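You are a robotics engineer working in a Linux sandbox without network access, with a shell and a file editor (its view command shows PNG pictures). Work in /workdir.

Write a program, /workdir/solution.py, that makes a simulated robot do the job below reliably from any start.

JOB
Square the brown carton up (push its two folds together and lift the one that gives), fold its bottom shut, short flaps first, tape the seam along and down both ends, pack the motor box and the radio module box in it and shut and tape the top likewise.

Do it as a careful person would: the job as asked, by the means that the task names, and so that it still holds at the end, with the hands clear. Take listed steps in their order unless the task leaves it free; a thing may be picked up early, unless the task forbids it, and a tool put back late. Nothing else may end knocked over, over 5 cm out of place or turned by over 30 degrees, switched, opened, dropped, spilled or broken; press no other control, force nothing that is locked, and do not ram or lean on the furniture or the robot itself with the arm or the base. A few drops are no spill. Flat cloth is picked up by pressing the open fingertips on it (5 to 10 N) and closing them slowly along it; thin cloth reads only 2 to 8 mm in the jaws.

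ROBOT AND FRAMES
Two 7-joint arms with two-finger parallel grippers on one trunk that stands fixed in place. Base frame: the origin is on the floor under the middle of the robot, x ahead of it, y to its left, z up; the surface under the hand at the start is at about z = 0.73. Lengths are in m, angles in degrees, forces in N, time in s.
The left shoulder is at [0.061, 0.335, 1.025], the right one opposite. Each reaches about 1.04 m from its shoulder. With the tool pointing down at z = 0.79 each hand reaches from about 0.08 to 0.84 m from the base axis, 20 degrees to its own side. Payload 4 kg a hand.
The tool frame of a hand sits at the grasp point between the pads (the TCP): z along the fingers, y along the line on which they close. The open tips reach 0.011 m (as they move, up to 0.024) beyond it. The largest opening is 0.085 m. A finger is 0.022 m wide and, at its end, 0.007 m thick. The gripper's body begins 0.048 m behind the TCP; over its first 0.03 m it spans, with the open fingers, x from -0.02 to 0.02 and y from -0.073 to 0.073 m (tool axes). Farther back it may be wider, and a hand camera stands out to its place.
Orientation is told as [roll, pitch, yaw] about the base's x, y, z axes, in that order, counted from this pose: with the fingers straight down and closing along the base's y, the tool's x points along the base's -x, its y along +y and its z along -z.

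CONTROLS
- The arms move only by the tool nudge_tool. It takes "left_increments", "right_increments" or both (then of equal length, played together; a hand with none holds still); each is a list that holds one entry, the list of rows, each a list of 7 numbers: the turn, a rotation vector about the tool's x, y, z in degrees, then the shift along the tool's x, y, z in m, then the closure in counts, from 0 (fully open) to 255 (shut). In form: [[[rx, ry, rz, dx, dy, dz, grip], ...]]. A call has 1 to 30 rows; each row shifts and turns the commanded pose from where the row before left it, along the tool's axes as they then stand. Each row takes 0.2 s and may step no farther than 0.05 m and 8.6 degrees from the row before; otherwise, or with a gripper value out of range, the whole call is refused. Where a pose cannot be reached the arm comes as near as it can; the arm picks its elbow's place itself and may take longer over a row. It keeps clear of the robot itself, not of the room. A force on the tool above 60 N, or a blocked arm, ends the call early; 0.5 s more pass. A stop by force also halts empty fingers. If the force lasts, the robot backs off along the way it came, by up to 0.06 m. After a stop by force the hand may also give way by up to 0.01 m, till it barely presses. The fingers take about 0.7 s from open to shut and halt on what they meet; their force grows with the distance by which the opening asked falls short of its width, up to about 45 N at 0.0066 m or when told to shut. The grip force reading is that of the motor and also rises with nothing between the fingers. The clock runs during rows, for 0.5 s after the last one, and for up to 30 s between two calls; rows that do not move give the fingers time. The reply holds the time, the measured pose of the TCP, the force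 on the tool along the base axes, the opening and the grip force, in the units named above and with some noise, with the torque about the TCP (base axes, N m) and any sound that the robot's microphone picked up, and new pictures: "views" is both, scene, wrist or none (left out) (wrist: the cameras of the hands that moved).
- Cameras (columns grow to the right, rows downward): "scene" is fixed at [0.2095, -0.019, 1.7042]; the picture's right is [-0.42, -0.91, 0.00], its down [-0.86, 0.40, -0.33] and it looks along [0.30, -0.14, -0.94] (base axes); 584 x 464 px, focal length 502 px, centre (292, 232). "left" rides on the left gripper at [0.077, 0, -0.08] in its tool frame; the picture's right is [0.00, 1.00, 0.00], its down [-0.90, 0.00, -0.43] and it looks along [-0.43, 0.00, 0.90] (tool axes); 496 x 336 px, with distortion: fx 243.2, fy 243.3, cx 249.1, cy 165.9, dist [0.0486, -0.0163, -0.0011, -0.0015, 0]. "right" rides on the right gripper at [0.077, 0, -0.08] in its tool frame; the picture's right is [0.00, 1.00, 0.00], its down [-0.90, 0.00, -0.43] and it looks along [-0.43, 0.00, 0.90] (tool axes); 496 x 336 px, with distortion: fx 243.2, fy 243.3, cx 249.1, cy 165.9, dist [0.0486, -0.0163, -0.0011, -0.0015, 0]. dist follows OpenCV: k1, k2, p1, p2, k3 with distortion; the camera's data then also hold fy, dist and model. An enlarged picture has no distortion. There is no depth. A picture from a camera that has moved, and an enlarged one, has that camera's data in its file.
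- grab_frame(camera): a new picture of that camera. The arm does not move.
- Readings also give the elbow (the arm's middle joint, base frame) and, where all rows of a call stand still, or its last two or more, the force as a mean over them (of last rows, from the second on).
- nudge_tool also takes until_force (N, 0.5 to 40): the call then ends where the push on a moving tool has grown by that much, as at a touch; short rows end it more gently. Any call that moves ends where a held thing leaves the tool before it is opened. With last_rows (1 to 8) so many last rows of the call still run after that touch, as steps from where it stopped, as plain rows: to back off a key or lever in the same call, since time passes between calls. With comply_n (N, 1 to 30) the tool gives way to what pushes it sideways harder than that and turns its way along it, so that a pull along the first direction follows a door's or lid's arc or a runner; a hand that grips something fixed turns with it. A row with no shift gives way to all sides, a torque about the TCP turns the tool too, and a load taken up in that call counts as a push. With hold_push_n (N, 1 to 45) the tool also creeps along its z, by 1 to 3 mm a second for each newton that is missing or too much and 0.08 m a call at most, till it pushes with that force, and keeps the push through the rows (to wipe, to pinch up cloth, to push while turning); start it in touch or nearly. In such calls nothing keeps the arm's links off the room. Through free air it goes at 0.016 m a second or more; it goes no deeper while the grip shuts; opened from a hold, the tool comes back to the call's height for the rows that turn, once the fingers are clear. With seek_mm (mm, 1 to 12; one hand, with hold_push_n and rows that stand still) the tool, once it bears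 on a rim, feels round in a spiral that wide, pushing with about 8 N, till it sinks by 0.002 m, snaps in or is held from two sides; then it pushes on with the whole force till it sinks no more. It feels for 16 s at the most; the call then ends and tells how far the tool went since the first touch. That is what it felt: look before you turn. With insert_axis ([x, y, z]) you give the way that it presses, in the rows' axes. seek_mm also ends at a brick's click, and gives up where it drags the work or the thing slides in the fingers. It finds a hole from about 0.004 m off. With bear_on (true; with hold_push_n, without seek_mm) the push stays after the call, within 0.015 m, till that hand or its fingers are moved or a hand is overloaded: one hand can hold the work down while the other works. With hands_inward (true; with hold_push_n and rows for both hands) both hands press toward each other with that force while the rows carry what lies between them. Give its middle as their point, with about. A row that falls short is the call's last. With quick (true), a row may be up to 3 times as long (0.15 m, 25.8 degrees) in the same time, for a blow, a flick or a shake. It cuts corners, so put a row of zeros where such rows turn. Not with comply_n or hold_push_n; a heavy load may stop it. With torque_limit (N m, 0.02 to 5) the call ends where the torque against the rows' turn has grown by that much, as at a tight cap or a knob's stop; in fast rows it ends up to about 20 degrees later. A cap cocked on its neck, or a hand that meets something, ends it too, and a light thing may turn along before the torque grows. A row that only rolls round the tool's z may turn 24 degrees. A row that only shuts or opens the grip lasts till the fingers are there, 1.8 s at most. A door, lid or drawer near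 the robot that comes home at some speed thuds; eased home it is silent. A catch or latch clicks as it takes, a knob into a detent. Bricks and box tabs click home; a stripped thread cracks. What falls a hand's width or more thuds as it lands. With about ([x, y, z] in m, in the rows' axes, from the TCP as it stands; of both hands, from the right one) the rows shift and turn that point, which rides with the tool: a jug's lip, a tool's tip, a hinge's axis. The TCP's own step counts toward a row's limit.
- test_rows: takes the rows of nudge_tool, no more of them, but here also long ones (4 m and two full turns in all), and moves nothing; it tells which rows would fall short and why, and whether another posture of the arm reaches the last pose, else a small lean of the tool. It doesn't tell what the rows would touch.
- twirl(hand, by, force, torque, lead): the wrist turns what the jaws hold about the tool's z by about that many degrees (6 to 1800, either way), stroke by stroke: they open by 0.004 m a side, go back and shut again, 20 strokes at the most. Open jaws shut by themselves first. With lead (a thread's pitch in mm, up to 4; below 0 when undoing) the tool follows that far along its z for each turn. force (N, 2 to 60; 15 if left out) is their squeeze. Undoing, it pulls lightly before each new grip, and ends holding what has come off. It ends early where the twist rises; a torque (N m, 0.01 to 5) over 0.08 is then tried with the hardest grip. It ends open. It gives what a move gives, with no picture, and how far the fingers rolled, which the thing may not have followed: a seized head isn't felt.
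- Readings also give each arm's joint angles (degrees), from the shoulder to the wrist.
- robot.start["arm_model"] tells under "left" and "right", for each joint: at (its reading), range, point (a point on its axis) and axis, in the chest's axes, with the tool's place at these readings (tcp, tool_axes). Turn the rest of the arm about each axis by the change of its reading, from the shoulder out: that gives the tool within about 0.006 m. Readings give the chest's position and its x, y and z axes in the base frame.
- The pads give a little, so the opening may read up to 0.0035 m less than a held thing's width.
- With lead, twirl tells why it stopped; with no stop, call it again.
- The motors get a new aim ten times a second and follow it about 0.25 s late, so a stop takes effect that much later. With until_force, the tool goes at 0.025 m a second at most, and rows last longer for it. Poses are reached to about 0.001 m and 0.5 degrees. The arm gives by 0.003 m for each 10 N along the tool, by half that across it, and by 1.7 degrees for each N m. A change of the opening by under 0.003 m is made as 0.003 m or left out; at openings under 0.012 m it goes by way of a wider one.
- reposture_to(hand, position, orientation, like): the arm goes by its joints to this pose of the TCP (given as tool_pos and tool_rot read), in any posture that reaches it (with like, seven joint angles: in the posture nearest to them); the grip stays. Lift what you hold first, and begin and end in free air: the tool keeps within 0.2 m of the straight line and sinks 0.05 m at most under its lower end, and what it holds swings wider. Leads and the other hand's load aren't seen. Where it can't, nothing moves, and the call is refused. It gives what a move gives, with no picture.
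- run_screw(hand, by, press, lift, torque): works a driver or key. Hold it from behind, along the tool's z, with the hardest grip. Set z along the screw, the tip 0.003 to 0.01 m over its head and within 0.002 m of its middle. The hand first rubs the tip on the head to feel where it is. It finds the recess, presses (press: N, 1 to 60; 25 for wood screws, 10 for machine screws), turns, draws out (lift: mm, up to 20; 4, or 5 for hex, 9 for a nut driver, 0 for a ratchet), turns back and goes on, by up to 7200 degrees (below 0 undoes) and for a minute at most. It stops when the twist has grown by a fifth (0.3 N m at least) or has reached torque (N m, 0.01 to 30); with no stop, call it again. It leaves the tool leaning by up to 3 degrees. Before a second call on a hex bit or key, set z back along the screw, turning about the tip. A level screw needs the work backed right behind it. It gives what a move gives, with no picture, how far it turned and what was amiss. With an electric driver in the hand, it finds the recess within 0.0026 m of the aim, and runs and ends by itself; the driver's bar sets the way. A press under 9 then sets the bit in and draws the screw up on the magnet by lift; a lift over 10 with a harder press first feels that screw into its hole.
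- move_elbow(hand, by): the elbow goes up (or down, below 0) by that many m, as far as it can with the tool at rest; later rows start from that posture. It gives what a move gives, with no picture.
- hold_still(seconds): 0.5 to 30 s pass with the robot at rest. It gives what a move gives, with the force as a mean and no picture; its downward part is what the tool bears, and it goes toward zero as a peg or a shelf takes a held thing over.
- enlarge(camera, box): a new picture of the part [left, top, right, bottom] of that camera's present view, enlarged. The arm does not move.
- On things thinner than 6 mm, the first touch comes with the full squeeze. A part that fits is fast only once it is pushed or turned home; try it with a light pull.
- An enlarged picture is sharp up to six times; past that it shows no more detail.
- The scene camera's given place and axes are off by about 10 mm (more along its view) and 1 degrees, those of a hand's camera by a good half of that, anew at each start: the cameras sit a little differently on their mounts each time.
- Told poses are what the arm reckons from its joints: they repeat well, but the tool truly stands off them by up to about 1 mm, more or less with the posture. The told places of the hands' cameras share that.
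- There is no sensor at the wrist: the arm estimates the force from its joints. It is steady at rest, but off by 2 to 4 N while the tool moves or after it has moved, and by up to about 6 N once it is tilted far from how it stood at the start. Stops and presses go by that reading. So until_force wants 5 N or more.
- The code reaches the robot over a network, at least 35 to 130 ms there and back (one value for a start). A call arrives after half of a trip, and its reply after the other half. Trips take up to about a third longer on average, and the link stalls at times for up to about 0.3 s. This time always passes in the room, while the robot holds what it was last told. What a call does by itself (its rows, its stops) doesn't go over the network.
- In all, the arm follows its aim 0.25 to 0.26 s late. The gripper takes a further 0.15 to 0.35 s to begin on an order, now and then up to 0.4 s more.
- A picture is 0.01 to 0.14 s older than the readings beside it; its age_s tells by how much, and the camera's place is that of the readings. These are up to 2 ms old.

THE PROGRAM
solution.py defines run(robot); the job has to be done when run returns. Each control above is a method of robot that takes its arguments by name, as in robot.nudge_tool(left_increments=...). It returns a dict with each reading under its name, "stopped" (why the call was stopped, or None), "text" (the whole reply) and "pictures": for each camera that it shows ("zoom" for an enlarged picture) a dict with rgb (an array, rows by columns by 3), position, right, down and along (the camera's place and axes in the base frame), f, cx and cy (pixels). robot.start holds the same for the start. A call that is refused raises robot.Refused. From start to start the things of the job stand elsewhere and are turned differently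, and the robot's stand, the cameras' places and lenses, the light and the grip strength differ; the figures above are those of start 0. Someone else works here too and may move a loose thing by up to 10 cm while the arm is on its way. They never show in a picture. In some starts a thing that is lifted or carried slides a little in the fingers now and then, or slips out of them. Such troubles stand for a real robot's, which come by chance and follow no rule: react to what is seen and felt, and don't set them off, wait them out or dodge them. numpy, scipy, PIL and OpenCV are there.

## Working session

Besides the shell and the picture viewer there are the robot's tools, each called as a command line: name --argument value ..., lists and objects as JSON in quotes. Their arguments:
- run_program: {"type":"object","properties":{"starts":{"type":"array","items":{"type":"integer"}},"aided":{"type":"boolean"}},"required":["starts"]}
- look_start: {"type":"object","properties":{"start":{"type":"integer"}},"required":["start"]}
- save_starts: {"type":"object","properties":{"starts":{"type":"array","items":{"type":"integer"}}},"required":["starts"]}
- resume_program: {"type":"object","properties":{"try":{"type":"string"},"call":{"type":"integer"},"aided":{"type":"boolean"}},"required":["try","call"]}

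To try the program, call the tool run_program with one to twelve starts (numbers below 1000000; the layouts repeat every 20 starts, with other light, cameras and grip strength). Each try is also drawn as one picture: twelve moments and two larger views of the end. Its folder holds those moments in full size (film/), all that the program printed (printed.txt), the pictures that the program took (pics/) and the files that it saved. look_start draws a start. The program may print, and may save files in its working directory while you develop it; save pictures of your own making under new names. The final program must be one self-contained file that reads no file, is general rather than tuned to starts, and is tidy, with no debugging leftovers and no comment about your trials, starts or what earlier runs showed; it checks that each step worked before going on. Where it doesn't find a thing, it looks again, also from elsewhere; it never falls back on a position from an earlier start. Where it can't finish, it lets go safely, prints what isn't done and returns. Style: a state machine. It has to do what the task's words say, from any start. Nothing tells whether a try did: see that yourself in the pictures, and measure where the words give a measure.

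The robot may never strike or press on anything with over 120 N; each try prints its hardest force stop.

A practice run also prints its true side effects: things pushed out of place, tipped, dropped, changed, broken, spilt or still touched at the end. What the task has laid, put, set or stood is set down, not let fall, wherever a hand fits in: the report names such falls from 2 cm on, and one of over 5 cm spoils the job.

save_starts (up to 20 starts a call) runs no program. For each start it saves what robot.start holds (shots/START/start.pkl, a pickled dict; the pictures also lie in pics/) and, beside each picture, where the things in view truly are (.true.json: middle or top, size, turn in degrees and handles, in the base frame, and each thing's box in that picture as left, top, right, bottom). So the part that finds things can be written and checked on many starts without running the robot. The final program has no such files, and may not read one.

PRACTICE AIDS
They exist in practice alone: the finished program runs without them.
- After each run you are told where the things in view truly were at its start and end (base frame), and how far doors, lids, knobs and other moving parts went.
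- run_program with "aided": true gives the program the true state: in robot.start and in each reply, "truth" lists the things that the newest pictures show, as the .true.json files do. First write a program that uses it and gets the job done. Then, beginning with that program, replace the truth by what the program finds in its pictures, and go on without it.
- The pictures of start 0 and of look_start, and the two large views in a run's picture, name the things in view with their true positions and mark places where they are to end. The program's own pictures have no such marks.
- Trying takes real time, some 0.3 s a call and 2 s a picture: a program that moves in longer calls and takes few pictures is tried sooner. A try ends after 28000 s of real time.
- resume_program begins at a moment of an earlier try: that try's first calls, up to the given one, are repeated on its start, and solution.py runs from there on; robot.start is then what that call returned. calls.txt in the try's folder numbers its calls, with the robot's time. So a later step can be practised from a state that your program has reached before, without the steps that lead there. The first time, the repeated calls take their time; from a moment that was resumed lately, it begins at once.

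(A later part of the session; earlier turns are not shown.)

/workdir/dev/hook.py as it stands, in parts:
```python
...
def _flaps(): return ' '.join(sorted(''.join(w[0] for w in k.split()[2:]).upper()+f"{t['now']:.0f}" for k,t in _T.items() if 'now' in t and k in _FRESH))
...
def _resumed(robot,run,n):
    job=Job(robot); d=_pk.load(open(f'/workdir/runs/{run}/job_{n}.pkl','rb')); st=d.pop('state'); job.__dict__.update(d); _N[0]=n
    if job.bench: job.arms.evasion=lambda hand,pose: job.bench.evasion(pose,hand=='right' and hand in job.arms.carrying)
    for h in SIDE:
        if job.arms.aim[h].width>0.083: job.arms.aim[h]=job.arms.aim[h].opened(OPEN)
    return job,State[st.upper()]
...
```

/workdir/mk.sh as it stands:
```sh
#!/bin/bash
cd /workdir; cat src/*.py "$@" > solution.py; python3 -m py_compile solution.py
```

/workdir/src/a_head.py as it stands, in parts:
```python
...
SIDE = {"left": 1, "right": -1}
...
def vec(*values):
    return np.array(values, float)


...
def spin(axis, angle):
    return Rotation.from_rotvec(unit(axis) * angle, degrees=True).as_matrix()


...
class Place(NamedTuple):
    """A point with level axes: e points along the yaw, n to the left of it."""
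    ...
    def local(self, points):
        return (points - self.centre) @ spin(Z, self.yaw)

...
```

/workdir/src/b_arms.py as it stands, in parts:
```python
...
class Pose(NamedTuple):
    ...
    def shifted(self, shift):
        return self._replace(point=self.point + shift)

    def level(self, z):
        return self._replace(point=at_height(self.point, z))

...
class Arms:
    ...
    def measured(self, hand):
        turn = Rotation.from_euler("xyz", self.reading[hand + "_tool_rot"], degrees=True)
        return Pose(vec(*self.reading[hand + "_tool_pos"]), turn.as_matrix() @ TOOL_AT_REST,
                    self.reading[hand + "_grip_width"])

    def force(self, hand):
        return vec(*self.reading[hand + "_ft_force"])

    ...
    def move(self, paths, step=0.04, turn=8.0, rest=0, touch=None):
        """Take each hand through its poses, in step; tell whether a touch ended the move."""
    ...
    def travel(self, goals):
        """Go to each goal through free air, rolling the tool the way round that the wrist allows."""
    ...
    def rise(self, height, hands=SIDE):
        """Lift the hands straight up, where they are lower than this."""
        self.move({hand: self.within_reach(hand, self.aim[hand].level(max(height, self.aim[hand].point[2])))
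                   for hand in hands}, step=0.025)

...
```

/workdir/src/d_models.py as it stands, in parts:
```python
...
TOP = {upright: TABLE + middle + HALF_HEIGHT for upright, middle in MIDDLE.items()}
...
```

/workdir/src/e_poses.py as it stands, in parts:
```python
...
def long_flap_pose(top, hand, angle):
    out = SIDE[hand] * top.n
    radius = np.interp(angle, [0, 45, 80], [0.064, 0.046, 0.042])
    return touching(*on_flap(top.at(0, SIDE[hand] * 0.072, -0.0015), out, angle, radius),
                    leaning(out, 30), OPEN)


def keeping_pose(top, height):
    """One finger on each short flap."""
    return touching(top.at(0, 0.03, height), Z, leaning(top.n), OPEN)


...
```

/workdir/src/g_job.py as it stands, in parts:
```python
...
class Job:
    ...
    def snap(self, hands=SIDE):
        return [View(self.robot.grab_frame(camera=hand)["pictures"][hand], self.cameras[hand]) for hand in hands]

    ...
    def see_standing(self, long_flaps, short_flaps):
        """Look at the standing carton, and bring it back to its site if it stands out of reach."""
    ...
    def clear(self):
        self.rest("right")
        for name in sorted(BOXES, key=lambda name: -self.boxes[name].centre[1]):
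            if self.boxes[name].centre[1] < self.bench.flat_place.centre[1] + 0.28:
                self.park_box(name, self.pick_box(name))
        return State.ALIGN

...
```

resume_program --try "053_start0" --call 209 --aided true

```text
start 0: the program ran to its end; ended at 459 s after 56 calls; force stops 1, the hardest at 65 N; side effects: carton back bottom is still touched; carton front bottom is still touched; tape gun is still touched; picture: runs/054_start0/film.png
truly, at the start (base frame, m): brown carton middle [0.425, -0.204, 0.732], turned -88.0 degrees; motor box middle [0.496, 0.079, 0.75], turned 68.0 degrees; brown carton inside top [0.383, -0.205, 0.803], turned -88.0 degrees; radio module box middle [0.693, 0.027, 0.746], turned 99.0 degrees; brown carton back wall middle [0.429, -0.344, 0.741], turned to 178.0 degrees (shut 90.0, open 0.0); brown carton back top flap middle [0.513, -0.342, 0.741], turned to 0.0 degrees (shut 90.0, open 0.0); brown carton front top flap middle [0.509, -0.202, 0.732], turned to 0.0 degrees (shut 90.0, open 0.0); brown carton back bottom flap middle [0.345, -0.346, 0.741], turned to 0.0 degrees (shut 90.0, open 0.0); brown carton left wall middle [0.424, -0.174, 0.738], turned to 2.0 degrees (shut 90.0, open 0.0); brown carton left top flap middle [0.504, -0.172, 0.738], turned to 0.0 degrees (shut 90.0, open 0.0); folded orange t-shirt middle [0.49, 0.268, 0.761], turned -89.0 degrees; brown carton front bottom flap middle [0.341, -0.206, 0.732], turned to 0.0 degrees (shut 90.0, open 0.0); brown carton left bottom flap middle [0.345, -0.176, 0.738], turned to 0.0 degrees (shut 90.0, open 0.0); carton leaflet middle [0.827, -0.284, 0.863], turned -94.0 degrees; red tape gun middle [0.511, -0.629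, 0.759], turned 0.0 degrees
truly, at the end (base frame, m): brown carton middle [0.453, -0.048, 0.849], turned -169.0 degrees; motor box middle [0.669, 0.339, 0.75], turned 90.0 degrees; brown carton inside top [0.467, -0.118, 0.891], turned -169.0 degrees; radio module box middle [0.67, 0.219, 0.746], turned 180.0 degrees; brown carton right bottom flap middle [0.403, -0.132, 0.893], turned to 89.8 degrees (shut 90.0, open 0.0); brown carton right wall middle [0.368, -0.139, 0.849], turned to 89.8 degrees (shut 90.0, open 0.0); red tape gun middle [0.564, -0.098, 1.051], turned -176.0 degrees; brown carton front bottom flap middle [0.46, -0.083, 0.897], turned to 90.2 degrees (shut 90.0, open 0.0); brown carton back bottom flap middle [0.474, -0.154, 0.897], turned to 90.2 degrees (shut 90.0, open 0.0); brown carton back wall middle [0.481, -0.189, 0.849], turned to 90.2 degrees (shut 90.0, open 0.0); brown carton left bottom flap middle [0.532, -0.105, 0.893], turned to 89.8 degrees (shut 90.0, open 0.0); brown carton front top flap middle [0.453, -0.048, 0.765], turned to 0.1 degrees (shut 90.0, open 0.0); carton leaflet middle [0.827, -0.284, 0.863], turned -94.0 degrees; folded orange t-shirt middle [0.49, 0.268, 0.761], turned -89.0 degrees
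truly, parts that move: brown carton back wall turns from 90 (shut) to 0 (open) degrees: 178 at the start, 45 to 178 on the way, 90.2 at the end; brown carton back top flap turns from 90 (shut) to 0 (open) degrees: 0 at the start, -1.7 to 5.9 on the way, 5.9 at the end; brown carton front top flap turns from 90 (shut) to 0 (open) degrees: 0 at the start, -0.2 to 9.5 on the way, 0.1 at the end; brown carton back bottom flap turns from 90 (shut) to 0 (open) degrees: 0 at the start, 0 to 90.2 on the way, 90.2 at the end; brown carton left wall turns from 90 (shut) to 0 (open) degrees: 2 at the start, 2 to 135 on the way, 89.8 at the end; brown carton left top flap turns from 90 (shut) to 0 (open) degrees: 0 at the start, 0 to 0.6 on the way, 0.5 at the end; brown carton front bottom flap turns from 90 (shut) to 0 (open) degrees: 0 at the start, 0 to 90.2 on the way, 90.2 at the end; brown carton left bottom flap turns from 90 (shut) to 0 (open) degrees: 0 at the start, 0 to 109.5 on the way, 89.8 at the end
rm tape gun 140/141
N 227
down roller [126.3   0.9 -57.6] 91.9 FR [ 1.5 -0.4 -3.6] M [ 0.07 -0.27  0.24] FL [-0.2  1.6  0. ] wall [  0.  73. -50.] -168.0 gun [181.   0.  82.] [] BBF41 BTF5 BW91 FBF42 FTF1 LBF86 LTF0 LW89 RBF86 RW89
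      [238] experiment l lag [ 1. -1.  8.] F [-0.  2. 12.]
hold roller [126.1   0.8 -57.4] 91.9 FR [ 2.1  1.2 -3.7] M [ 0.11 -0.33  0.22] FL [ 0.   1.6 11.5] wall [ -0.  71. -50.] -169.0 gun [181.   0.  82.] [] BBF87 BW90 FBF88 FTF0 LBF90 LTF0 LW90 RBF90
N 239
press roller [109.7   0.2 -55.3] 89.5 FR [ 7.3 -0.3 -4.5] M [ 0.47 -1.29 -0.08] FL [-2.2  1.3 10.7] wall [ -1.  71. -49.] -169.0 gun [161.  -1.  86.] [] 
up roller [106.3  -0.3  -3.4] 90.0 FR [ 6.4  0.4 -5.9] M [ 0.3  -1.36 -0.16] FL [-4.4  1.6 10.5] wall [ -3.  72. -48.] -169.0 gun [159.  -1. 137.] ['rip', 'rip'] 
15 roller [106.5  -0.   -0.6] 90.0 FR [ 6.5  0.  -5.7] M [ 0.29 -1.3  -0.16] FL [-4.2  1.5 10.5] wall [ -3.  72. -48.] -169.0 gun [159.  -0. 141.] [] 
30 roller [104.4   0.6   5.3] 90.6 FR [ 4.6  1.2 -0.4] M [ 0.14 -0.73 -0.04] FL [-1.5  0.8  9.3] wall [ -1.  71. -50.] -169.0 gun [157.   0. 147.] ['rip'] 
45 roller [103.    0.7   6.6] 91.1 FR [ 3.6  1.3 -2.2] M [ 0.15 -0.7  -0.03] FL [-1.7  0.8  9.5] wall [ -1.  71. -50.] -169.0 gun [157.   0. 147.] [] 
60 roller [102.5   0.5   7.3] 91.4 FR [ 3.4  1.5 -4.2] M [ 0.11 -0.69  0.02] FL [-1.7  0.8  9.5] wall [ -1.  71. -50.] -169.0 gun [158.   0. 147.] [] 
75 roller [102.2   0.7   7.7] 91.6 FR [ 2.8  1.7 -4.3] M [ 0.06 -0.55  0.05] FL [-1.8  0.9  9.5] wall [ -1.  71. -50.] -169.0 gun [158.   0. 147.] [] 
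90 roller [102.2  -0.1   8.9] 91.9 FR [ 1.5  1.7 -3.9] M [-0.05 -0.36  0.01] FL [-1.7  0.8  9.5] wall [ -1.  71. -50.] -169.0 gun [159.  -0. 147.] [] 
0.09 roller [99.4  0.4 10.3] 90.3 FR [ 6.8 -0.2  0.7] M [ 0.26 -1.21  0.26] FL [-1.2  1.5  9. ] wall [ -1.  71. -50.] -169.0 gun [152.   0. 151.] [] BBF90 BW90 FBF90 FTF0 LBF90 LTF0 LW90 RBF90
0.08 roller [81.4  1.1 12.5] 92.0 FR [ 1.6 -0.1  2.7] M [ 0.23 -0.18  0.11] FL [-1.   1.3  8.8] wall [ -1.  71. -50.] -169.0 gun [138.  -0. 151.] [] BBF90 BW90 FBF90 FTF0 LBF90 LTF0 LW90 RBF90
0.06 roller [62.1  1.4 12.5] 92.0 FR [ 1.4 -0.3  2.5] M [ 0.49 -0.    0.  ] FL [-1.1  1.3  8.7] wall [ -1.  71. -50.] -169.0 gun [118.   1. 151.] ['rip'] BBF90 BW90 FBF90 FTF0 LBF90 LTF0 LW90 RBF90
0.04 roller [41.5  1.5 12.5] 92.1 FR [1.9 0.4 2.2] M [ 0.24 -0.14  0.13] FL [-1.1  1.3  8.6] wall [ -1.  71. -50.] -169.0 gun [ 98.   1. 151.] ['rip'] BBF90 BW90 FBF90 FTF0 LBF90 LTF0 LW90 RBF90
```

```bash
cd /workdir; cat > dev/x.py <<'EOF'
def experiment(robot):
    job,st=_resumed(robot,'053_start0',173); arms=job.arms
    sighting = job.see_standing([0], [60]); top=job.carton.level(TOP[False])
    def S(tag,pic=True):
        _FRESH.clear(); robot.grab_frame(camera='scene'); B=spin(Z,top.yaw)
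        if pic: job.snap()
        print(tag,'wall',(1000*top.local(vec(*_T['brown carton']['centre']))).round(),*[f"{h[0]} {(1000*top.local(arms.measured(h).point)).round()} F {(arms.force(h)@B).round(1)}" for h in SIDE],_flaps())
    def folding(hand, *angles): return [long_flap_pose(top, hand, angle) for angle in range(*angles)]
    arms.travel({"right": long_flap_pose(top, "right", -25).shifted(0.06 * Z - 0.05 * top.n)})
    arms.travel({"left": keeping_pose(top, 0.1)})
    arms.move({"left": keeping_pose(top, -0.024)}, step=0.008, rest=2); S('keep')
    for a in(-25,5,25,45):
        arms.move({"right": folding("right", a, a+(30 if a<0 else 21), 5)}, rest=1); S(a,a in(5,45))
    arms.move({"left": [keeping_pose(top, 0.1), long_flap_pose(top, "left", -25).shifted(0.06 * Z + 0.01 * top.n)]}); S('left out')
    for a in(-25,5,25,45):
        arms.move({"left": folding("left", a, a+(30 if a<0 else 21), 5)}, rest=1); S(a,False)
EOF
./mk.sh dev/hook.py dev/x.py
```

```text
(no output)
```

resume_program --try "053_start0" --call 173 --aided true

```text
start 0: the program crashed; ended at 344 s after 35 calls; force stops 1, the hardest at 67 N; side effects: carton back bottom is still touched; carton front bottom is still touched; picture: runs/055_start0/film.png
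truly, at the start (base frame, m): brown carton middle [0.425, -0.204, 0.732], turned -88.0 degrees; motor box middle [0.496, 0.079, 0.75], turned 68.0 degrees; brown carton inside top [0.383, -0.205, 0.803], turned -88.0 degrees; radio module box middle [0.693, 0.027, 0.746], turned 99.0 degrees; brown carton back wall middle [0.429, -0.344, 0.741], turned to 178.0 degrees (shut 90.0, open 0.0); brown carton back top flap middle [0.513, -0.342, 0.741], turned to 0.0 degrees (shut 90.0, open 0.0); brown carton front top flap middle [0.509, -0.202, 0.732], turned to 0.0 degrees (shut 90.0, open 0.0); brown carton back bottom flap middle [0.345, -0.346, 0.741], turned to 0.0 degrees (shut 90.0, open 0.0); brown carton left wall middle [0.424, -0.174, 0.738], turned to 2.0 degrees (shut 90.0, open 0.0); brown carton left top flap middle [0.504, -0.172, 0.738], turned to 0.0 degrees (shut 90.0, open 0.0); folded orange t-shirt middle [0.49, 0.268, 0.761], turned -89.0 degrees; brown carton front bottom flap middle [0.341, -0.206, 0.732], turned to 0.0 degrees (shut 90.0, open 0.0); brown carton left bottom flap middle [0.345, -0.176, 0.738], turned to 0.0 degrees (shut 90.0, open 0.0); carton leaflet middle [0.827, -0.284, 0.863], turned -94.0 degrees; red tape gun middle [0.511, -0.629, 0.759], turned 0.0 degrees
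truly, at the end (base frame, m): brown carton middle [0.455, -0.051, 0.849], turned -168.0 degrees; motor box middle [0.669, 0.339, 0.75], turned 90.0 degrees; brown carton inside top [0.47, -0.122, 0.89], turned -168.0 degrees; brown carton back bottom flap middle [0.485, -0.19, 0.931], turned to 4.1 degrees (shut 90.0, open 0.0); brown carton front bottom flap middle [0.456, -0.056, 0.933], turned to 6.2 degrees (shut 90.0, open 0.0); brown carton back wall middle [0.485, -0.192, 0.847], turned to 90.1 degrees (shut 90.0, open 0.0); brown carton right bottom flap middle [0.402, -0.136, 0.909], turned to 63.2 degrees (shut 90.0, open 0.0); brown carton left bottom flap middle [0.539, -0.108, 0.909], turned to 63.0 degrees (shut 90.0, open 0.0); brown carton right wall middle [0.37, -0.143, 0.848], turned to 89.9 degrees (shut 90.0, open 0.0); brown carton left wall middle [0.57, -0.1, 0.848], turned to 89.9 degrees (shut 90.0, open 0.0); brown carton back top flap middle [0.483, -0.183, 0.765], turned to 12.5 degrees (shut 90.0, open 0.0); brown carton right top flap middle [0.37, -0.142, 0.768], turned to -0.7 degrees (shut 90.0, open 0.0); brown carton left top flap middle [0.569, -0.1, 0.768], turned to 0.8 degrees (shut 90.0, open 0.0); brown carton front top flap middle [0.455, -0.05, 0.765], turned to -0.7 degrees (shut 90.0, open 0.0); carton leaflet middle [0.827, -0.284, 0.863], turned -94.0 degrees; folded orange t-shirt middle [0.49, 0.268, 0.761], turned -89.0 degrees
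truly, parts that move: brown carton back wall turns from 90 (shut) to 0 (open) degrees: 178 at the start, 45 to 178 on the way, 90.1 at the end; brown carton back top flap turns from 90 (shut) to 0 (open) degrees: 0 at the start, -2.3 to 19.9 on the way, 12.5 at the end; brown carton front top flap turns from 90 (shut) to 0 (open) degrees: 0 at the start, -13.7 to 10.8 on the way, -0.7 at the end; brown carton back bottom flap turns from 90 (shut) to 0 (open) degrees: 0 at the start, 0 to 14 on the way, 4.1 at the end; brown carton left wall turns from 90 (shut) to 0 (open) degrees: 2 at the start, 2 to 135 on the way, 89.9 at the end; brown carton left top flap turns from 90 (shut) to 0 (open) degrees: 0 at the start, 0 to 0.8 on the way, 0.8 at the end; brown carton front bottom flap turns from 90 (shut) to 0 (open) degrees: 0 at the start, 0 to 6.6 on the way, 6.2 at the end; brown carton left bottom flap turns from 90 (shut) to 0 (open) degrees: 0 at the start, 0 to 109.5 on the way, 63 at the end
0.] l [ -1.  29. -10.] F [0.7 1.5 4.4] r [  -2. -166.  121.] F [ 0.1  0.6 -0.3] BBF0 BTF1 BW93 FBF0 FTF0 LBF106 LTF0 LW87 RBF107 RTF0 RW87
-25 wall [  1.  76. -50.] l [ -1.  29. -10.] F [0.6 1.5 4.2] r [ -1. -89.  73.] F [0.6 0.3 1.2] BBF0 BTF1 BW93 FBF0 FTF0 LTF0 LW87 RBF107 RTF0 RW87
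5 wall [  0.  81. -50.] l [ -1.  31. -11.] F [0.6 3.8 3.7] r [ -1. -64.  63.] F [-0.1 -4.2  3.5] BBF14 BTF-1 BW91 FBF0 FTF3 LTF0 LW89 RBF108 RTF0 RW89
25 wall [  1.  97. -51.] l [ -1.  30. -11.] F [0.5 3.6 3.5] r [  0. -52.  47.] F [ 0.  -4.4  4.5] BBF13 BTF-1 BW90 FBF0 FTF11 LTF0 RBF107 RTF0 RW90
45 wall [  2. 113. -51.] l [ -1.  30. -11.] F [0.4 2.9 3.5] r [  0. -43.  32.] F [ 1.3 -4.2  4.5] BBF7 BTF-2 BW90 FBF0 FTF9 LBF107 LTF0 LW90 RBF108 RTF0 RW90
left out wall [  1. 121. -50.] l [ -2. 126. 120.] F [-1.1  2.7 -1.3] r [ -1. -40.  29.] F [-0.4 -0.1 -0.4] BBF2 BTF-1 BW91 FBF0 FTF2 LBF62 LTF0 LW89 RBF63 RTF0 RW89
      [204] experiment l lag [-1.  8.  8.] F [-7. 20. 18.]
-25 wall [  2. 107. -51.] l [ 1. 97. 80.] F [-1.9 21.  18.2] r [ -0. -50.  29.] F [ -0.9 -15.9  -1.4] BBF6 BTF9 BW90 FBF6 FTF-8 LBF63 LTF0 LW90 RBF63 RTF0 RW90
      [206] experiment l lag [-1. 18. 18.] F [-16.  39.  34.]
5 wall [  4.  91. -52.] l [ 3. 80. 79.] F [-7.  41.9 34.3] r [  1. -66.  26.] F [  2.9 -33.6  -5.9] BBF6 BTF20 BW90 FBF7 FTF-14 LBF63 LTF0 LW90 RBF63 RTF-0 RW90
      [208] stop: stopped in row 4 (left hand): the force on the tool passed its limit at 67 N (the readings are from after the stop); the commanded
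Traceback (most recent call last):
  File "solution.py", line 1536, in run
    if 'experiment' in globals(): experiment(_Spy(robot))
                                  ~~~~~~~~~~^^^^^^^^^^^^^
  File "solution.py", line 1582, in experiment
    arms.move({"left": folding("left", a, a+(30 if a<0 else 21), 5)}, rest=1); S(a,False)
    ~~~~~~~~~^^^^^^^^^^^^^^^^^^^^^^^^^^^^^^^^^^^^^^^^^^^^^^^^^^^^^^^^^^^^^^^^
  File "solution.py", line 1541, in _move2
    r=_move(self,paths,step,turn,rest,touch)
  File "solution.py", line 246, in move
    raise Setback("an arm was stopped: " + stop)
<run_path>.Setback: an arm was stopped: stopped in row 4 (left hand): the force on the tool passed its limit at 67 N (the readings are from after the stop); the commanded pose is now the measured one
```

```bash
cd /workdir; cat > dev/x.py <<'EOF'
def experiment(robot):
    job,st=_resumed(robot,'053_start0',173); arms=job.arms
    top=Place(vec(0.4705,-0.138,TOP[False]),15); arms.rise(1.0)
    def S(tag,pic=False):
        _FRESH.clear(); robot.grab_frame(camera='scene'); B=spin(Z,top.yaw)
        if pic: job.snap()
        print(tag,'wall',(1000*top.local(vec(*_T['brown carton']['centre']))).round(),*[f"{h[0]} {(1000*top.local(arms.measured(h).point)).round()} F {(arms.force(h)@B).round(1)}" for h in SIDE],_flaps())
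    arms.travel({"right": long_flap_pose(top, "right", -25).shifted(0.06 * Z - 0.05 * top.n)})
    arms.travel({"left": keeping_pose(top, 0.1)})
    for d in(0.024,0.032,0.04,0.048,0.056):
        arms.move({"left": keeping_pose(top, -d)}, step=0.008, rest=2); S(d)
        if arms.force('left')[2]>20: break
    arms.move({"left": keeping_pose(top, 0.1)}, step=0.02, rest=2); S('up')
EOF
./mk.sh dev/hook.py dev/x.py
```

```text
(no output)
```

resume_program --try "053_start0" --call 173 --aided true

```text
start 0: the program ran to its end; ended at 337 s after 21 calls; force stops 0; side effects: none; picture: runs/056_start0/film.png
truly, at the start (base frame, m): brown carton middle [0.425, -0.204, 0.732], turned -88.0 degrees; motor box middle [0.496, 0.079, 0.75], turned 68.0 degrees; brown carton inside top [0.383, -0.205, 0.803], turned -88.0 degrees; radio module box middle [0.693, 0.027, 0.746], turned 99.0 degrees; brown carton back wall middle [0.429, -0.344, 0.741], turned to 178.0 degrees (shut 90.0, open 0.0); brown carton back top flap middle [0.513, -0.342, 0.741], turned to 0.0 degrees (shut 90.0, open 0.0); brown carton front top flap middle [0.509, -0.202, 0.732], turned to 0.0 degrees (shut 90.0, open 0.0); brown carton back bottom flap middle [0.345, -0.346, 0.741], turned to 0.0 degrees (shut 90.0, open 0.0); brown carton left wall middle [0.424, -0.174, 0.738], turned to 2.0 degrees (shut 90.0, open 0.0); brown carton left top flap middle [0.504, -0.172, 0.738], turned to 0.0 degrees (shut 90.0, open 0.0); folded orange t-shirt middle [0.49, 0.268, 0.761], turned -89.0 degrees; brown carton front bottom flap middle [0.341, -0.206, 0.732], turned to 0.0 degrees (shut 90.0, open 0.0); brown carton left bottom flap middle [0.345, -0.176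, 0.738], turned to 0.0 degrees (shut 90.0, open 0.0); carton leaflet middle [0.827, -0.284, 0.863], turned -94.0 degrees; red tape gun middle [0.511, -0.629, 0.759], turned 0.0 degrees
truly, at the end (base frame, m): brown carton middle [0.453, -0.066, 0.849], turned -164.0 degrees; motor box middle [0.669, 0.339, 0.75], turned 90.0 degrees; radio module box middle [0.67, 0.219, 0.746], turned 180.0 degrees; brown carton front bottom flap middle [0.453, -0.066, 0.933], turned to 0.0 degrees (shut 90.0, open 0.0); brown carton back bottom flap middle [0.486, -0.205, 0.933], turned to 0.0 degrees (shut 90.0, open 0.0); brown carton left bottom flap middle [0.534, -0.116, 0.903], turned to 74.5 degrees (shut 90.0, open 0.0); brown carton right bottom flap middle [0.405, -0.155, 0.902], turned to 75.0 degrees (shut 90.0, open 0.0); brown carton back wall middle [0.486, -0.205, 0.849], turned to 92.5 degrees (shut 90.0, open 0.0); brown carton left wall middle [0.567, -0.108, 0.849], turned to 87.5 degrees (shut 90.0, open 0.0); brown carton right wall middle [0.371, -0.163, 0.849], turned to 87.5 degrees (shut 90.0, open 0.0); brown carton front top flap middle [0.453, -0.066, 0.765], turned to 0.5 degrees (shut 90.0, open 0.0); brown carton left top flap middle [0.567, -0.108, 0.769], turned to 0.0 degrees (shut 90.0, open 0.0); brown carton right top flap middle [0.371, -0.163, 0.769], turned to 0.2 degrees (shut 90.0, open 0.0); brown carton back top flap middle [0.486, -0.205, 0.765], turned to 0.5 degrees (shut 90.0, open 0.0); carton leaflet middle [0.827, -0.284, 0.863], turned -94.0 degrees; red tape gun middle [0.511, -0.629, 0.759], turned 0.0 degrees
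truly, parts that move: brown carton back wall turns from 90 (shut) to 0 (open) degrees: 178 at the start, 92.5 to 178 on the way, 92.5 at the end; brown carton back top flap turns from 90 (shut) to 0 (open) degrees: 0 at the start, 0 to 0.6 on the way, 0.5 at the end; brown carton front top flap turns from 90 (shut) to 0 (open) degrees: 0 at the start, 0 to 0.5 on the way, 0.5 at the end; brown carton back bottom flap turns from 90 (shut) to 0 (open) degrees: 0 at the start, 0 to 0 on the way, 0 at the end; brown carton left wall turns from 90 (shut) to 0 (open) degrees: 2 at the start, 2 to 87.5 on the way, 87.5 at the end; brown carton left top flap turns from 90 (shut) to 0 (open) degrees: 0 at the start, 0 to 0 on the way, 0 at the end; brown carton front bottom flap turns from 90 (shut) to 0 (open) degrees: 0 at the start, 0 to 0 on the way, 0 at the end; brown carton left bottom flap turns from 90 (shut) to 0 (open) degrees: 0 at the start, 0 to 132.1 on the way, 74.5 at the end
0.024 wall [  2.  73. -50.] l [ -1.  29. -10.] F [1.2 0.2 5.5] r [  -1. -166.  122.] F [-1.2  0.7  0.4] BBF0 BTF1 BW92 FBF0 FTF0 LBF106 LTF0 LW88 RBF107 RTF0 RW88
0.032 wall [  2.  73. -50.] l [ -0.  29. -18.] F [0.4 1.  6.1] r [  -1. -166.  122.] F [-1.1  0.7  0.4] BBF0 BTF1 BW92 FBF0 FTF0 LBF114 LTF0 LW88 RBF114 RTF0 RW88
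0.04 wall [  2.  73. -50.] l [ -0.  29. -26.] F [0.9 0.5 5.1] r [  -1. -166.  122.] F [-1.1  0.6  0.3] BBF0 BTF1 BW92 FBF0 FTF0 LBF120 LTF0 LW88 RBF120 RTF0 RW88
0.048 wall [  2.  73. -50.] l [ -1.  29. -34.] F [ 1.3 -0.2  5.2] r [  -1. -166.  122.] F [-1.1  0.5  0.5] BBF0 BTF1 BW92 FBF0 FTF0 LBF126 LTF0 LW88 RBF127 RTF0 RW88
0.056 wall [  2.  73. -50.] l [ -1.  29. -43.] F [1.2 1.5 4.9] r [  -1. -166.  122.] F [-1.2  0.7  0.5] BBF0 BTF1 BW92 FBF0 FTF0 LBF132 LTF0 LW88 RBF133 RTF0 RW88
up wall [  2.  74. -50.] l [ -0.  29. 112.] F [-1.2  2.1 -0.2] r [  -1. -166.  122.] F [-1.1  0.5  0.4] BBF0 BTF0 BW92 FBF0 FTF0 LBF74 LTF0 LW88 RBF75 RTF0 RW88
```

```bash
cd /workdir; ls; wc -l src/*.py dev/*.py; cat mk.sh last.sh; cat src/a_head.py src/b_arms.py
```

```text
__pycache__
b.sh
dev
last.sh
mk.sh
mont.py
pics
runs
shots
solution.py
src
start0
tools.py
view
   108 src/a_head.py
   256 src/b_arms.py
   202 src/c_vision.py
   178 src/d_models.py
   101 src/e_poses.py
   160 src/f_bench.py
   458 src/g_job.py
    83 dev/c2.py
    61 dev/c3.py
    43 dev/cart.py
     3 dev/col.py
    32 dev/collect.py
   147 dev/dry.py
    13 dev/e1.py
    11 dev/e10.py
    21 dev/e11.py
    16 dev/e12.py
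    16 dev/e13.py
    10 dev/e14.py
     7 dev/e15.py
     6 dev/e16.py
    14 dev/e17.py
    28 dev/e2.py
    12 dev/e3.py
    20 dev/e4.py
    30 dev/e5.py
    22 dev/e6.py
    22 dev/e7.py
    15 dev/e8.py
    17 dev/e9.py
     4 dev/ed.py
    20 dev/gun.py
   103 dev/hook.py
    42 dev/ik.py
    34 dev/layouts.py
   185 dev/lib.py
    25 dev/load.py
    10 dev/off.py
    12 dev/sites.py
     9 dev/st.py
    11 dev/t1.py
    21 dev/t2.py
    15 dev/t3.py
    21 dev/t4.py
    26 dev/t5.py
    17 dev/t6.py
     9 dev/t7.py
    25 dev/t8.py
    19 dev/t9.py
     4 dev/tail.py
    13 dev/x.py
  2737 total
#!/bin/bash
cd /workdir; cat src/*.py "$@" > solution.py; python3 -m py_compile solution.py
#!/bin/bash
ls -d /workdir/runs/* | tail -1
"""Erect a carton, tape its bottom, pack two boxes in it and tape its top.

The job is a state machine (class Job). Each state looks at what it will handle, acts,
checks the outcome and names the next state. Things are located by fitting simple solids to
their outlines in the pictures of the hand cameras. Lengths are in m, angles in degrees.
"""
import collections
import itertools
import math
import re
from enum import Enum, auto
from typing import Callable, NamedTuple

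import cv2
import numpy as np
from scipy.optimize import least_squares
from scipy.spatial.transform import Rotation

X, Y, Z = np.eye(3)
SIDE = {"left": 1, "right": -1}
TABLE = 0.73


class Setback(Exception):
    """A step went wrong in a way that another try may mend."""


# ------------------------------------------------------------------------------- geometry

def vec(*values):
    return np.array(values, float)


def unit(v):
    return v / np.linalg.norm(v)


def sind(angle):
    return np.sin(np.radians(angle))


def cosd(angle):
    return np.cos(np.radians(angle))


def wrap(angle, period=360):
    return (angle + period / 2) % period - period / 2


def heading(angle):
    return vec(cosd(angle), sind(angle), 0)


def bearing(v):
    return math.degrees(math.atan2(v[1], v[0]))


def at_height(point, z):
    return vec(point[0], point[1], z)


def spin(axis, angle):
    return Rotation.from_rotvec(unit(axis) * angle, degrees=True).as_matrix()


def frame(z, x):
    """Axes with this z, and with their x as near to the given one as can be."""
    z = unit(z)
    x = unit(x - z * (x @ z))
    return np.column_stack([x, np.cross(z, x), z])


def turn_between(start, end):
    """The rotation vector, in the axes of start, that turns them into end."""
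    return Rotation.from_matrix(start.T @ end).as_rotvec(degrees=True)


def turned(axes, rotation_vector):
    return axes @ Rotation.from_rotvec(rotation_vector, degrees=True).as_matrix()


class Place(NamedTuple):
    """A point with level axes: e points along the yaw, n to the left of it."""
    centre: np.ndarray
    yaw: float

    @property
    def e(self):
        return heading(self.yaw)

    @property
    def n(self):
        return heading(self.yaw + 90)

    def at(self, along, across, up=0.0):
        return self.centre + along * self.e + across * self.n + up * Z

    def local(self, points):
        return (points - self.centre) @ spin(Z, self.yaw)

    def level(self, z):
        return Place(at_height(self.centre, z), self.yaw)

    def near(self, other, distance, angle):
        return (np.linalg.norm((self.centre - other.centre)[:2]) < distance
                and abs(wrap(self.yaw - other.yaw)) < angle)


# ----------------------------------------------------------------------------------- arms

OPEN, SHUT = 0.0853, 0.0
UPPER_ARM, FOREARM, HAND = 0.4207, 0.3145, 0.3095
NEAREST_WRIST, FARTHEST_WRIST, LEAST_LEAN = 0.27, 0.715, 12
TOOL_AT_REST = np.diag([-1.0, 1.0, -1.0])
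CAMERA_IN_TOOL = vec(0.077, 0, -0.08)
BACK_AND_UP = unit(Z - X)


class Pose(NamedTuple):
    """The grasp point of a hand, the tool's axes and the opening of the jaws."""
    point: np.ndarray
    axes: np.ndarray
    width: float

    @property
    def wrist(self):
        return self.point - HAND * self.axes[:, 2]

    def shifted(self, shift):
        return self._replace(point=self.point + shift)

    def level(self, z):
        return self._replace(point=at_height(self.point, z))

    def opened(self, width):
        return self._replace(width=width)


def fingertip(width):
    """How far the fingertips reach beyond the grasp point at this opening."""
    return math.sqrt(0.057 ** 2 - (width / 2 - 0.006) ** 2) - 0.0327


def leaning(out, lean=0.0):
    """Fingers down, with the camera on the side out and the wrist leaning that way."""
    return frame(-Z * cosd(lean) - out * sind(lean), out)


def touching(point, normal, axes, width):
    """The pose whose fingertips just touch a surface at this point."""
    stand_off = 0.011 * abs(axes[:, 0] @ normal) + (width / 2 + 0.007) * abs(axes[:, 1] @ normal)
    return Pose(point + stand_off * normal - fingertip(width) * axes[:, 2], axes, width)


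def viewing(target, out, slant, distance):
    """The pose whose camera sees the target, clear of the fingers, from the side out."""
    axes = leaning(out, slant - 12)
    eye = target + distance * (out * sind(slant) + Z * cosd(slant))
    return Pose(eye - axes @ CAMERA_IN_TOOL, axes, OPEN)


def elbow_for(wrist):
    """The highest place of the elbow for a place of the wrist, both counted from the shoulder."""
    reach = np.linalg.norm(wrist, axis=-1, keepdims=True)
    line = wrist / reach
    along = np.clip((UPPER_ARM ** 2 - FOREARM ** 2 + reach ** 2) / (2 * reach), 0, UPPER_ARM)
    return along * line + (Z - line[..., 2:] * line) * np.sqrt((UPPER_ARM ** 2 - along ** 2) / (1 - line[..., 2:] ** 2))


def both(poses_of):
    return {hand: poses_of(hand) for hand in SIDE}


class Arms:
    """Turns poses into rows, follows the robot's replies and plans moves through free air."""

    def __init__(self, robot):
        self.robot = robot
        self.reading = robot.start
        self.shoulder = both(lambda hand: vec(*robot.start["chest position"])
                             + robot.start["arm_model"][hand]["point"][1])
        self.aim = both(self.measured)
        self.carrying = {}  # for each hand that holds a thing, the pose in which to put it back
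        self.astray = set()  # the hands that a stop may have left with other aims than these
        self.heard = []
        self.evasion = lambda hand, pose: 0.0

    def measured(self, hand):
        turn = Rotation.from_euler("xyz", self.reading[hand + "_tool_rot"], degrees=True)
        return Pose(vec(*self.reading[hand + "_tool_pos"]), turn.as_matrix() @ TOOL_AT_REST,
                    self.reading[hand + "_grip_width"])

    def force(self, hand):
        return vec(*self.reading[hand + "_ft_force"])

    def lag(self, hand):
        """How far the hand stands off its aim."""
        return self.measured(hand).point - self.aim[hand].point

    def reach(self, hand, pose):
        return np.linalg.norm(pose.wrist - self.shoulder[hand])

    def within_reach(self, hand, pose):
        """The pose, moved until the arm neither stretches nor folds to its end."""
        wrist = pose.wrist - self.shoulder[hand]
        return pose.shifted(unit(wrist) * np.clip(np.linalg.norm(wrist), NEAREST_WRIST, FARTHEST_WRIST) - wrist)

    def at_ease(self, hand, pose, share=1.0):
        """The pose, moved outward until the upper arm does not stand on end, or by a share of that."""
        wrist = pose.wrist - self.shoulder[hand]
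        elbow_out, elbow_up = UPPER_ARM * sind(LEAST_LEAN), UPPER_ARM * cosd(LEAST_LEAN)
        least = elbow_out + math.sqrt(max(0, FOREARM ** 2 - (wrist[2] - elbow_up) ** 2))
        outward = at_height(wrist, 0) * max(0, least / np.linalg.norm(wrist[:2]) - 1)
        return self.within_reach(hand, pose.shifted(share * outward))

    def move(self, paths, step=0.04, turn=8.0, rest=0, touch=None):
        """Take each hand through its poses, in step; tell whether a touch ended the move."""
        rows = self._rows({hand: path if isinstance(path, list) else [path]
                           for hand, path in paths.items()}, step, turn)
        rows += rows[-1:] * rest
        limits = {"until_force": touch} if touch else {}
        for _ in range(len(rows) + 10):
            self._play(rows[:30], limits)
            stop, aims = self.reading["stopped"], dict(self.aim)
            shortfall = re.search(r"short by ([\d.]+) m and ([\d.]+) degrees", self.reading["text"])
            if not stop and not shortfall:
                rows = rows[30:]
                if not rows:
                    return False
                continue
            self._aim_as_measured(*SIDE)
            self.astray = set(SIDE)
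            if not stop:
                if float(shortfall[1]) > 0.004 or float(shortfall[2]) > 2:
                    raise Setback("an arm could not follow its path")
                rows = rows[29:] or rows[-1:]
                if len(rows) == 1:
                    return False
            elif "held thing left" in stop:
                if self.carrying.pop(re.search(r"(left|right) hand", stop)[1], None):
                    raise Setback("a thing slipped out of the fingers")
                rows = rows[int(re.search(r"row (\d+)", stop)[1]) - 1:]
            elif touch:
                return True
            else:
                raise Setback("an arm was stopped: " + stop)
            rows = self._rows(both(lambda hand: [row.get(hand, aims[hand]) for row in rows]),
                              1.01 * step, 1.01 * turn)
        raise Setback("a move was interrupted again and again")

    def sweep(self, paths, step, turn):
        """A long move, made in parts between which the elbows are kept up."""
        rows = self._rows(paths, step, turn)
        for part in np.array_split(range(len(rows)), math.ceil(len(rows) / 7)):
            self.move(paths_of([rows[index] for index in part]), 1.01 * step, 1.01 * turn)
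            self.raise_elbows(*paths)

    def grip(self, hand, width):
        self.move({hand: self.aim[hand].opened(width)}, rest=3)
        return self.measured(hand).width

    def travel(self, goals):
        """Go to each goal through free air, rolling the tool the way round that the wrist allows."""
        paths = {}
        for hand, goal in goals.items():
            path = self._way(hand, self.within_reach(hand, goal))
            needed = vec(*(self.evasion(hand, pose) for pose in path))
            ramps = needed - 0.025 * np.abs(np.arange(len(path)) - np.arange(len(path))[:, None])
            paths[hand] = [self.within_reach(hand, pose.shifted(way * BACK_AND_UP))
                           for pose, way in zip(path, ramps.max(axis=1))]
        self.sweep(paths, step=0.048, turn=8.4)
        for hand in self.astray.intersection(paths):
            self.move({hand: paths[hand][-1]}, rest=2)
            self._aim_as_measured(hand)
            self.move({hand: paths[hand][-1]})
            self.astray.discard(hand)

    def raise_elbows(self, *hands):
        """Swing up each elbow that has drifted aside, about the line from its shoulder to its wrist."""
        for hand in hands:
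            line = frame(self.aim[hand].wrist - self.shoulder[hand], Z)
            if abs(bearing((vec(*self.reading[hand + "_elbow"]) - self.shoulder[hand]) @ line)) > 15:
                self.reading = self.robot.move_elbow(hand=hand, by=0.3)

    def tangled(self, hand):
        """Whether the arm has wound itself far from the posture that the moves are planned for."""
        joints = vec(*self.reading[hand + "_joint angles"])
        return joints[1] < -10 or joints[5] < 0 or np.abs(joints[[0, 2]]).max() > 120

    def untangle(self, hand):
        pose = self.aim[hand]
        self.reading = self.robot.reposture_to(
            hand=hand, position=pose.point.tolist(),
            orientation=Rotation.from_matrix(pose.axes @ TOOL_AT_REST).as_euler("xyz", degrees=True).tolist(),
            like=(self.posture(hand, pose) * np.resize([SIDE[hand], 1], 7)).tolist())

    def rise(self, height, hands=SIDE):
        """Lift the hands straight up, where they are lower than this."""
        self.move({hand: self.within_reach(hand, self.aim[hand].level(max(height, self.aim[hand].point[2])))
                   for hand in hands}, step=0.025)

    def _aim_as_measured(self, *hands):
        self.aim = self.aim | {hand: self.measured(hand).opened(self.aim[hand].width) for hand in hands}

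    def _rows(self, paths, step, turn):
        rows, last = [], {hand: self.aim[hand] for hand in paths}
        for index in range(max(map(len, paths.values()))):
            goal = {hand: path[min(index, len(path) - 1)] for hand, path in paths.items()}
            shifts = {hand: goal[hand].point - last[hand].point for hand in paths}
            turns = {hand: turn_between(last[hand].axes, goal[hand].axes) for hand in paths}
            count = math.ceil(max(0.5, *(np.linalg.norm(shifts[hand]) / step for hand in paths),
                                  *(np.linalg.norm(turns[hand]) / turn for hand in paths)))
            for share in np.arange(1, count + 1) / count:
                rows.append({hand: Pose(last[hand].point + share * shifts[hand],
                                        turned(last[hand].axes, share * turns[hand]),
                                        goal[hand].width) for hand in paths})
            last = goal
        return rows

    def _play(self, rows, limits):
        increments, aim = {hand: [] for hand in rows[0]}, dict(self.aim)
        for row in rows:
            for hand, pose in row.items():
                last = aim[hand]
                aim[hand] = pose = pose.opened(last.width) if hand in self.carrying else pose
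                increments[hand].append(turn_between(last.axes, pose.axes).tolist()
                                        + ((pose.point - last.point) @ last.axes).tolist()
                                        + [int(np.clip(round(255 * (1 - pose.width / OPEN)), 0, 255))])
        self.reading = self.robot.nudge_tool(
            **{hand + "_increments": [steps] for hand, steps in increments.items()}, **limits)
        self.aim = aim
        for sounds in re.findall(r"^heard: (.*)", self.reading["text"], re.M):
            self.heard += sounds.split(", ")

    def posture(self, hand, pose):
        """The joint angles for a pose with the elbow up, counted as for the left arm."""
        wrist = self.within_reach(hand, pose).wrist - self.shoulder[hand]
        elbow = elbow_for(wrist)
        upper, fore = frame(elbow, wrist), frame(wrist - elbow, -elbow)
        tool = pose.axes @ np.diag([-1.0, -1.0, 1.0])
        first, last = (Rotation.from_matrix(turn).as_euler("ZYZ", degrees=True)
                       for turn in (upper, fore.T @ tool))
        return vec(-first[0], first[1], first[2], np.linalg.norm(turn_between(upper, fore)), *last)

    def _way(self, hand, goal, count=24):
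        start = self.aim[hand]
        axis = np.cross(start.axes[:, 2], goal.axes[:, 2]) + 1e-9 * X
        swing = math.degrees(math.acos(np.clip(start.axes[:, 2] @ goal.axes[:, 2], -1, 1)))
        roll = turn_between(spin(axis, swing) @ start.axes, goal.axes)[2]

        def poses(total_roll, number):
            return [self.at_ease(hand, Pose(
                start.point + share * (goal.point - start.point),
                spin(axis, share * swing) @ start.axes @ spin(Z, share * total_roll), goal.width),
                min(1, 5 * share, 5 - 5 * share)) for share in np.linspace(0, 1, number + 1)]

        rolls = np.unwrap([self.posture(hand, pose)[6] for pose in poses(roll, count)], period=360)
        now = SIDE[hand] * self.reading[hand + "_joint angles"][6]
        end = now + wrap(rolls[0] - now) / 2 + rolls[-1] - rolls[0]
        roll -= 360 * round(end / 360)
        distance = np.linalg.norm(goal.point - start.point)
        return poses(roll, math.ceil(max(1, math.hypot(roll, swing) / 7.9, distance / 0.039)))[1:]
```

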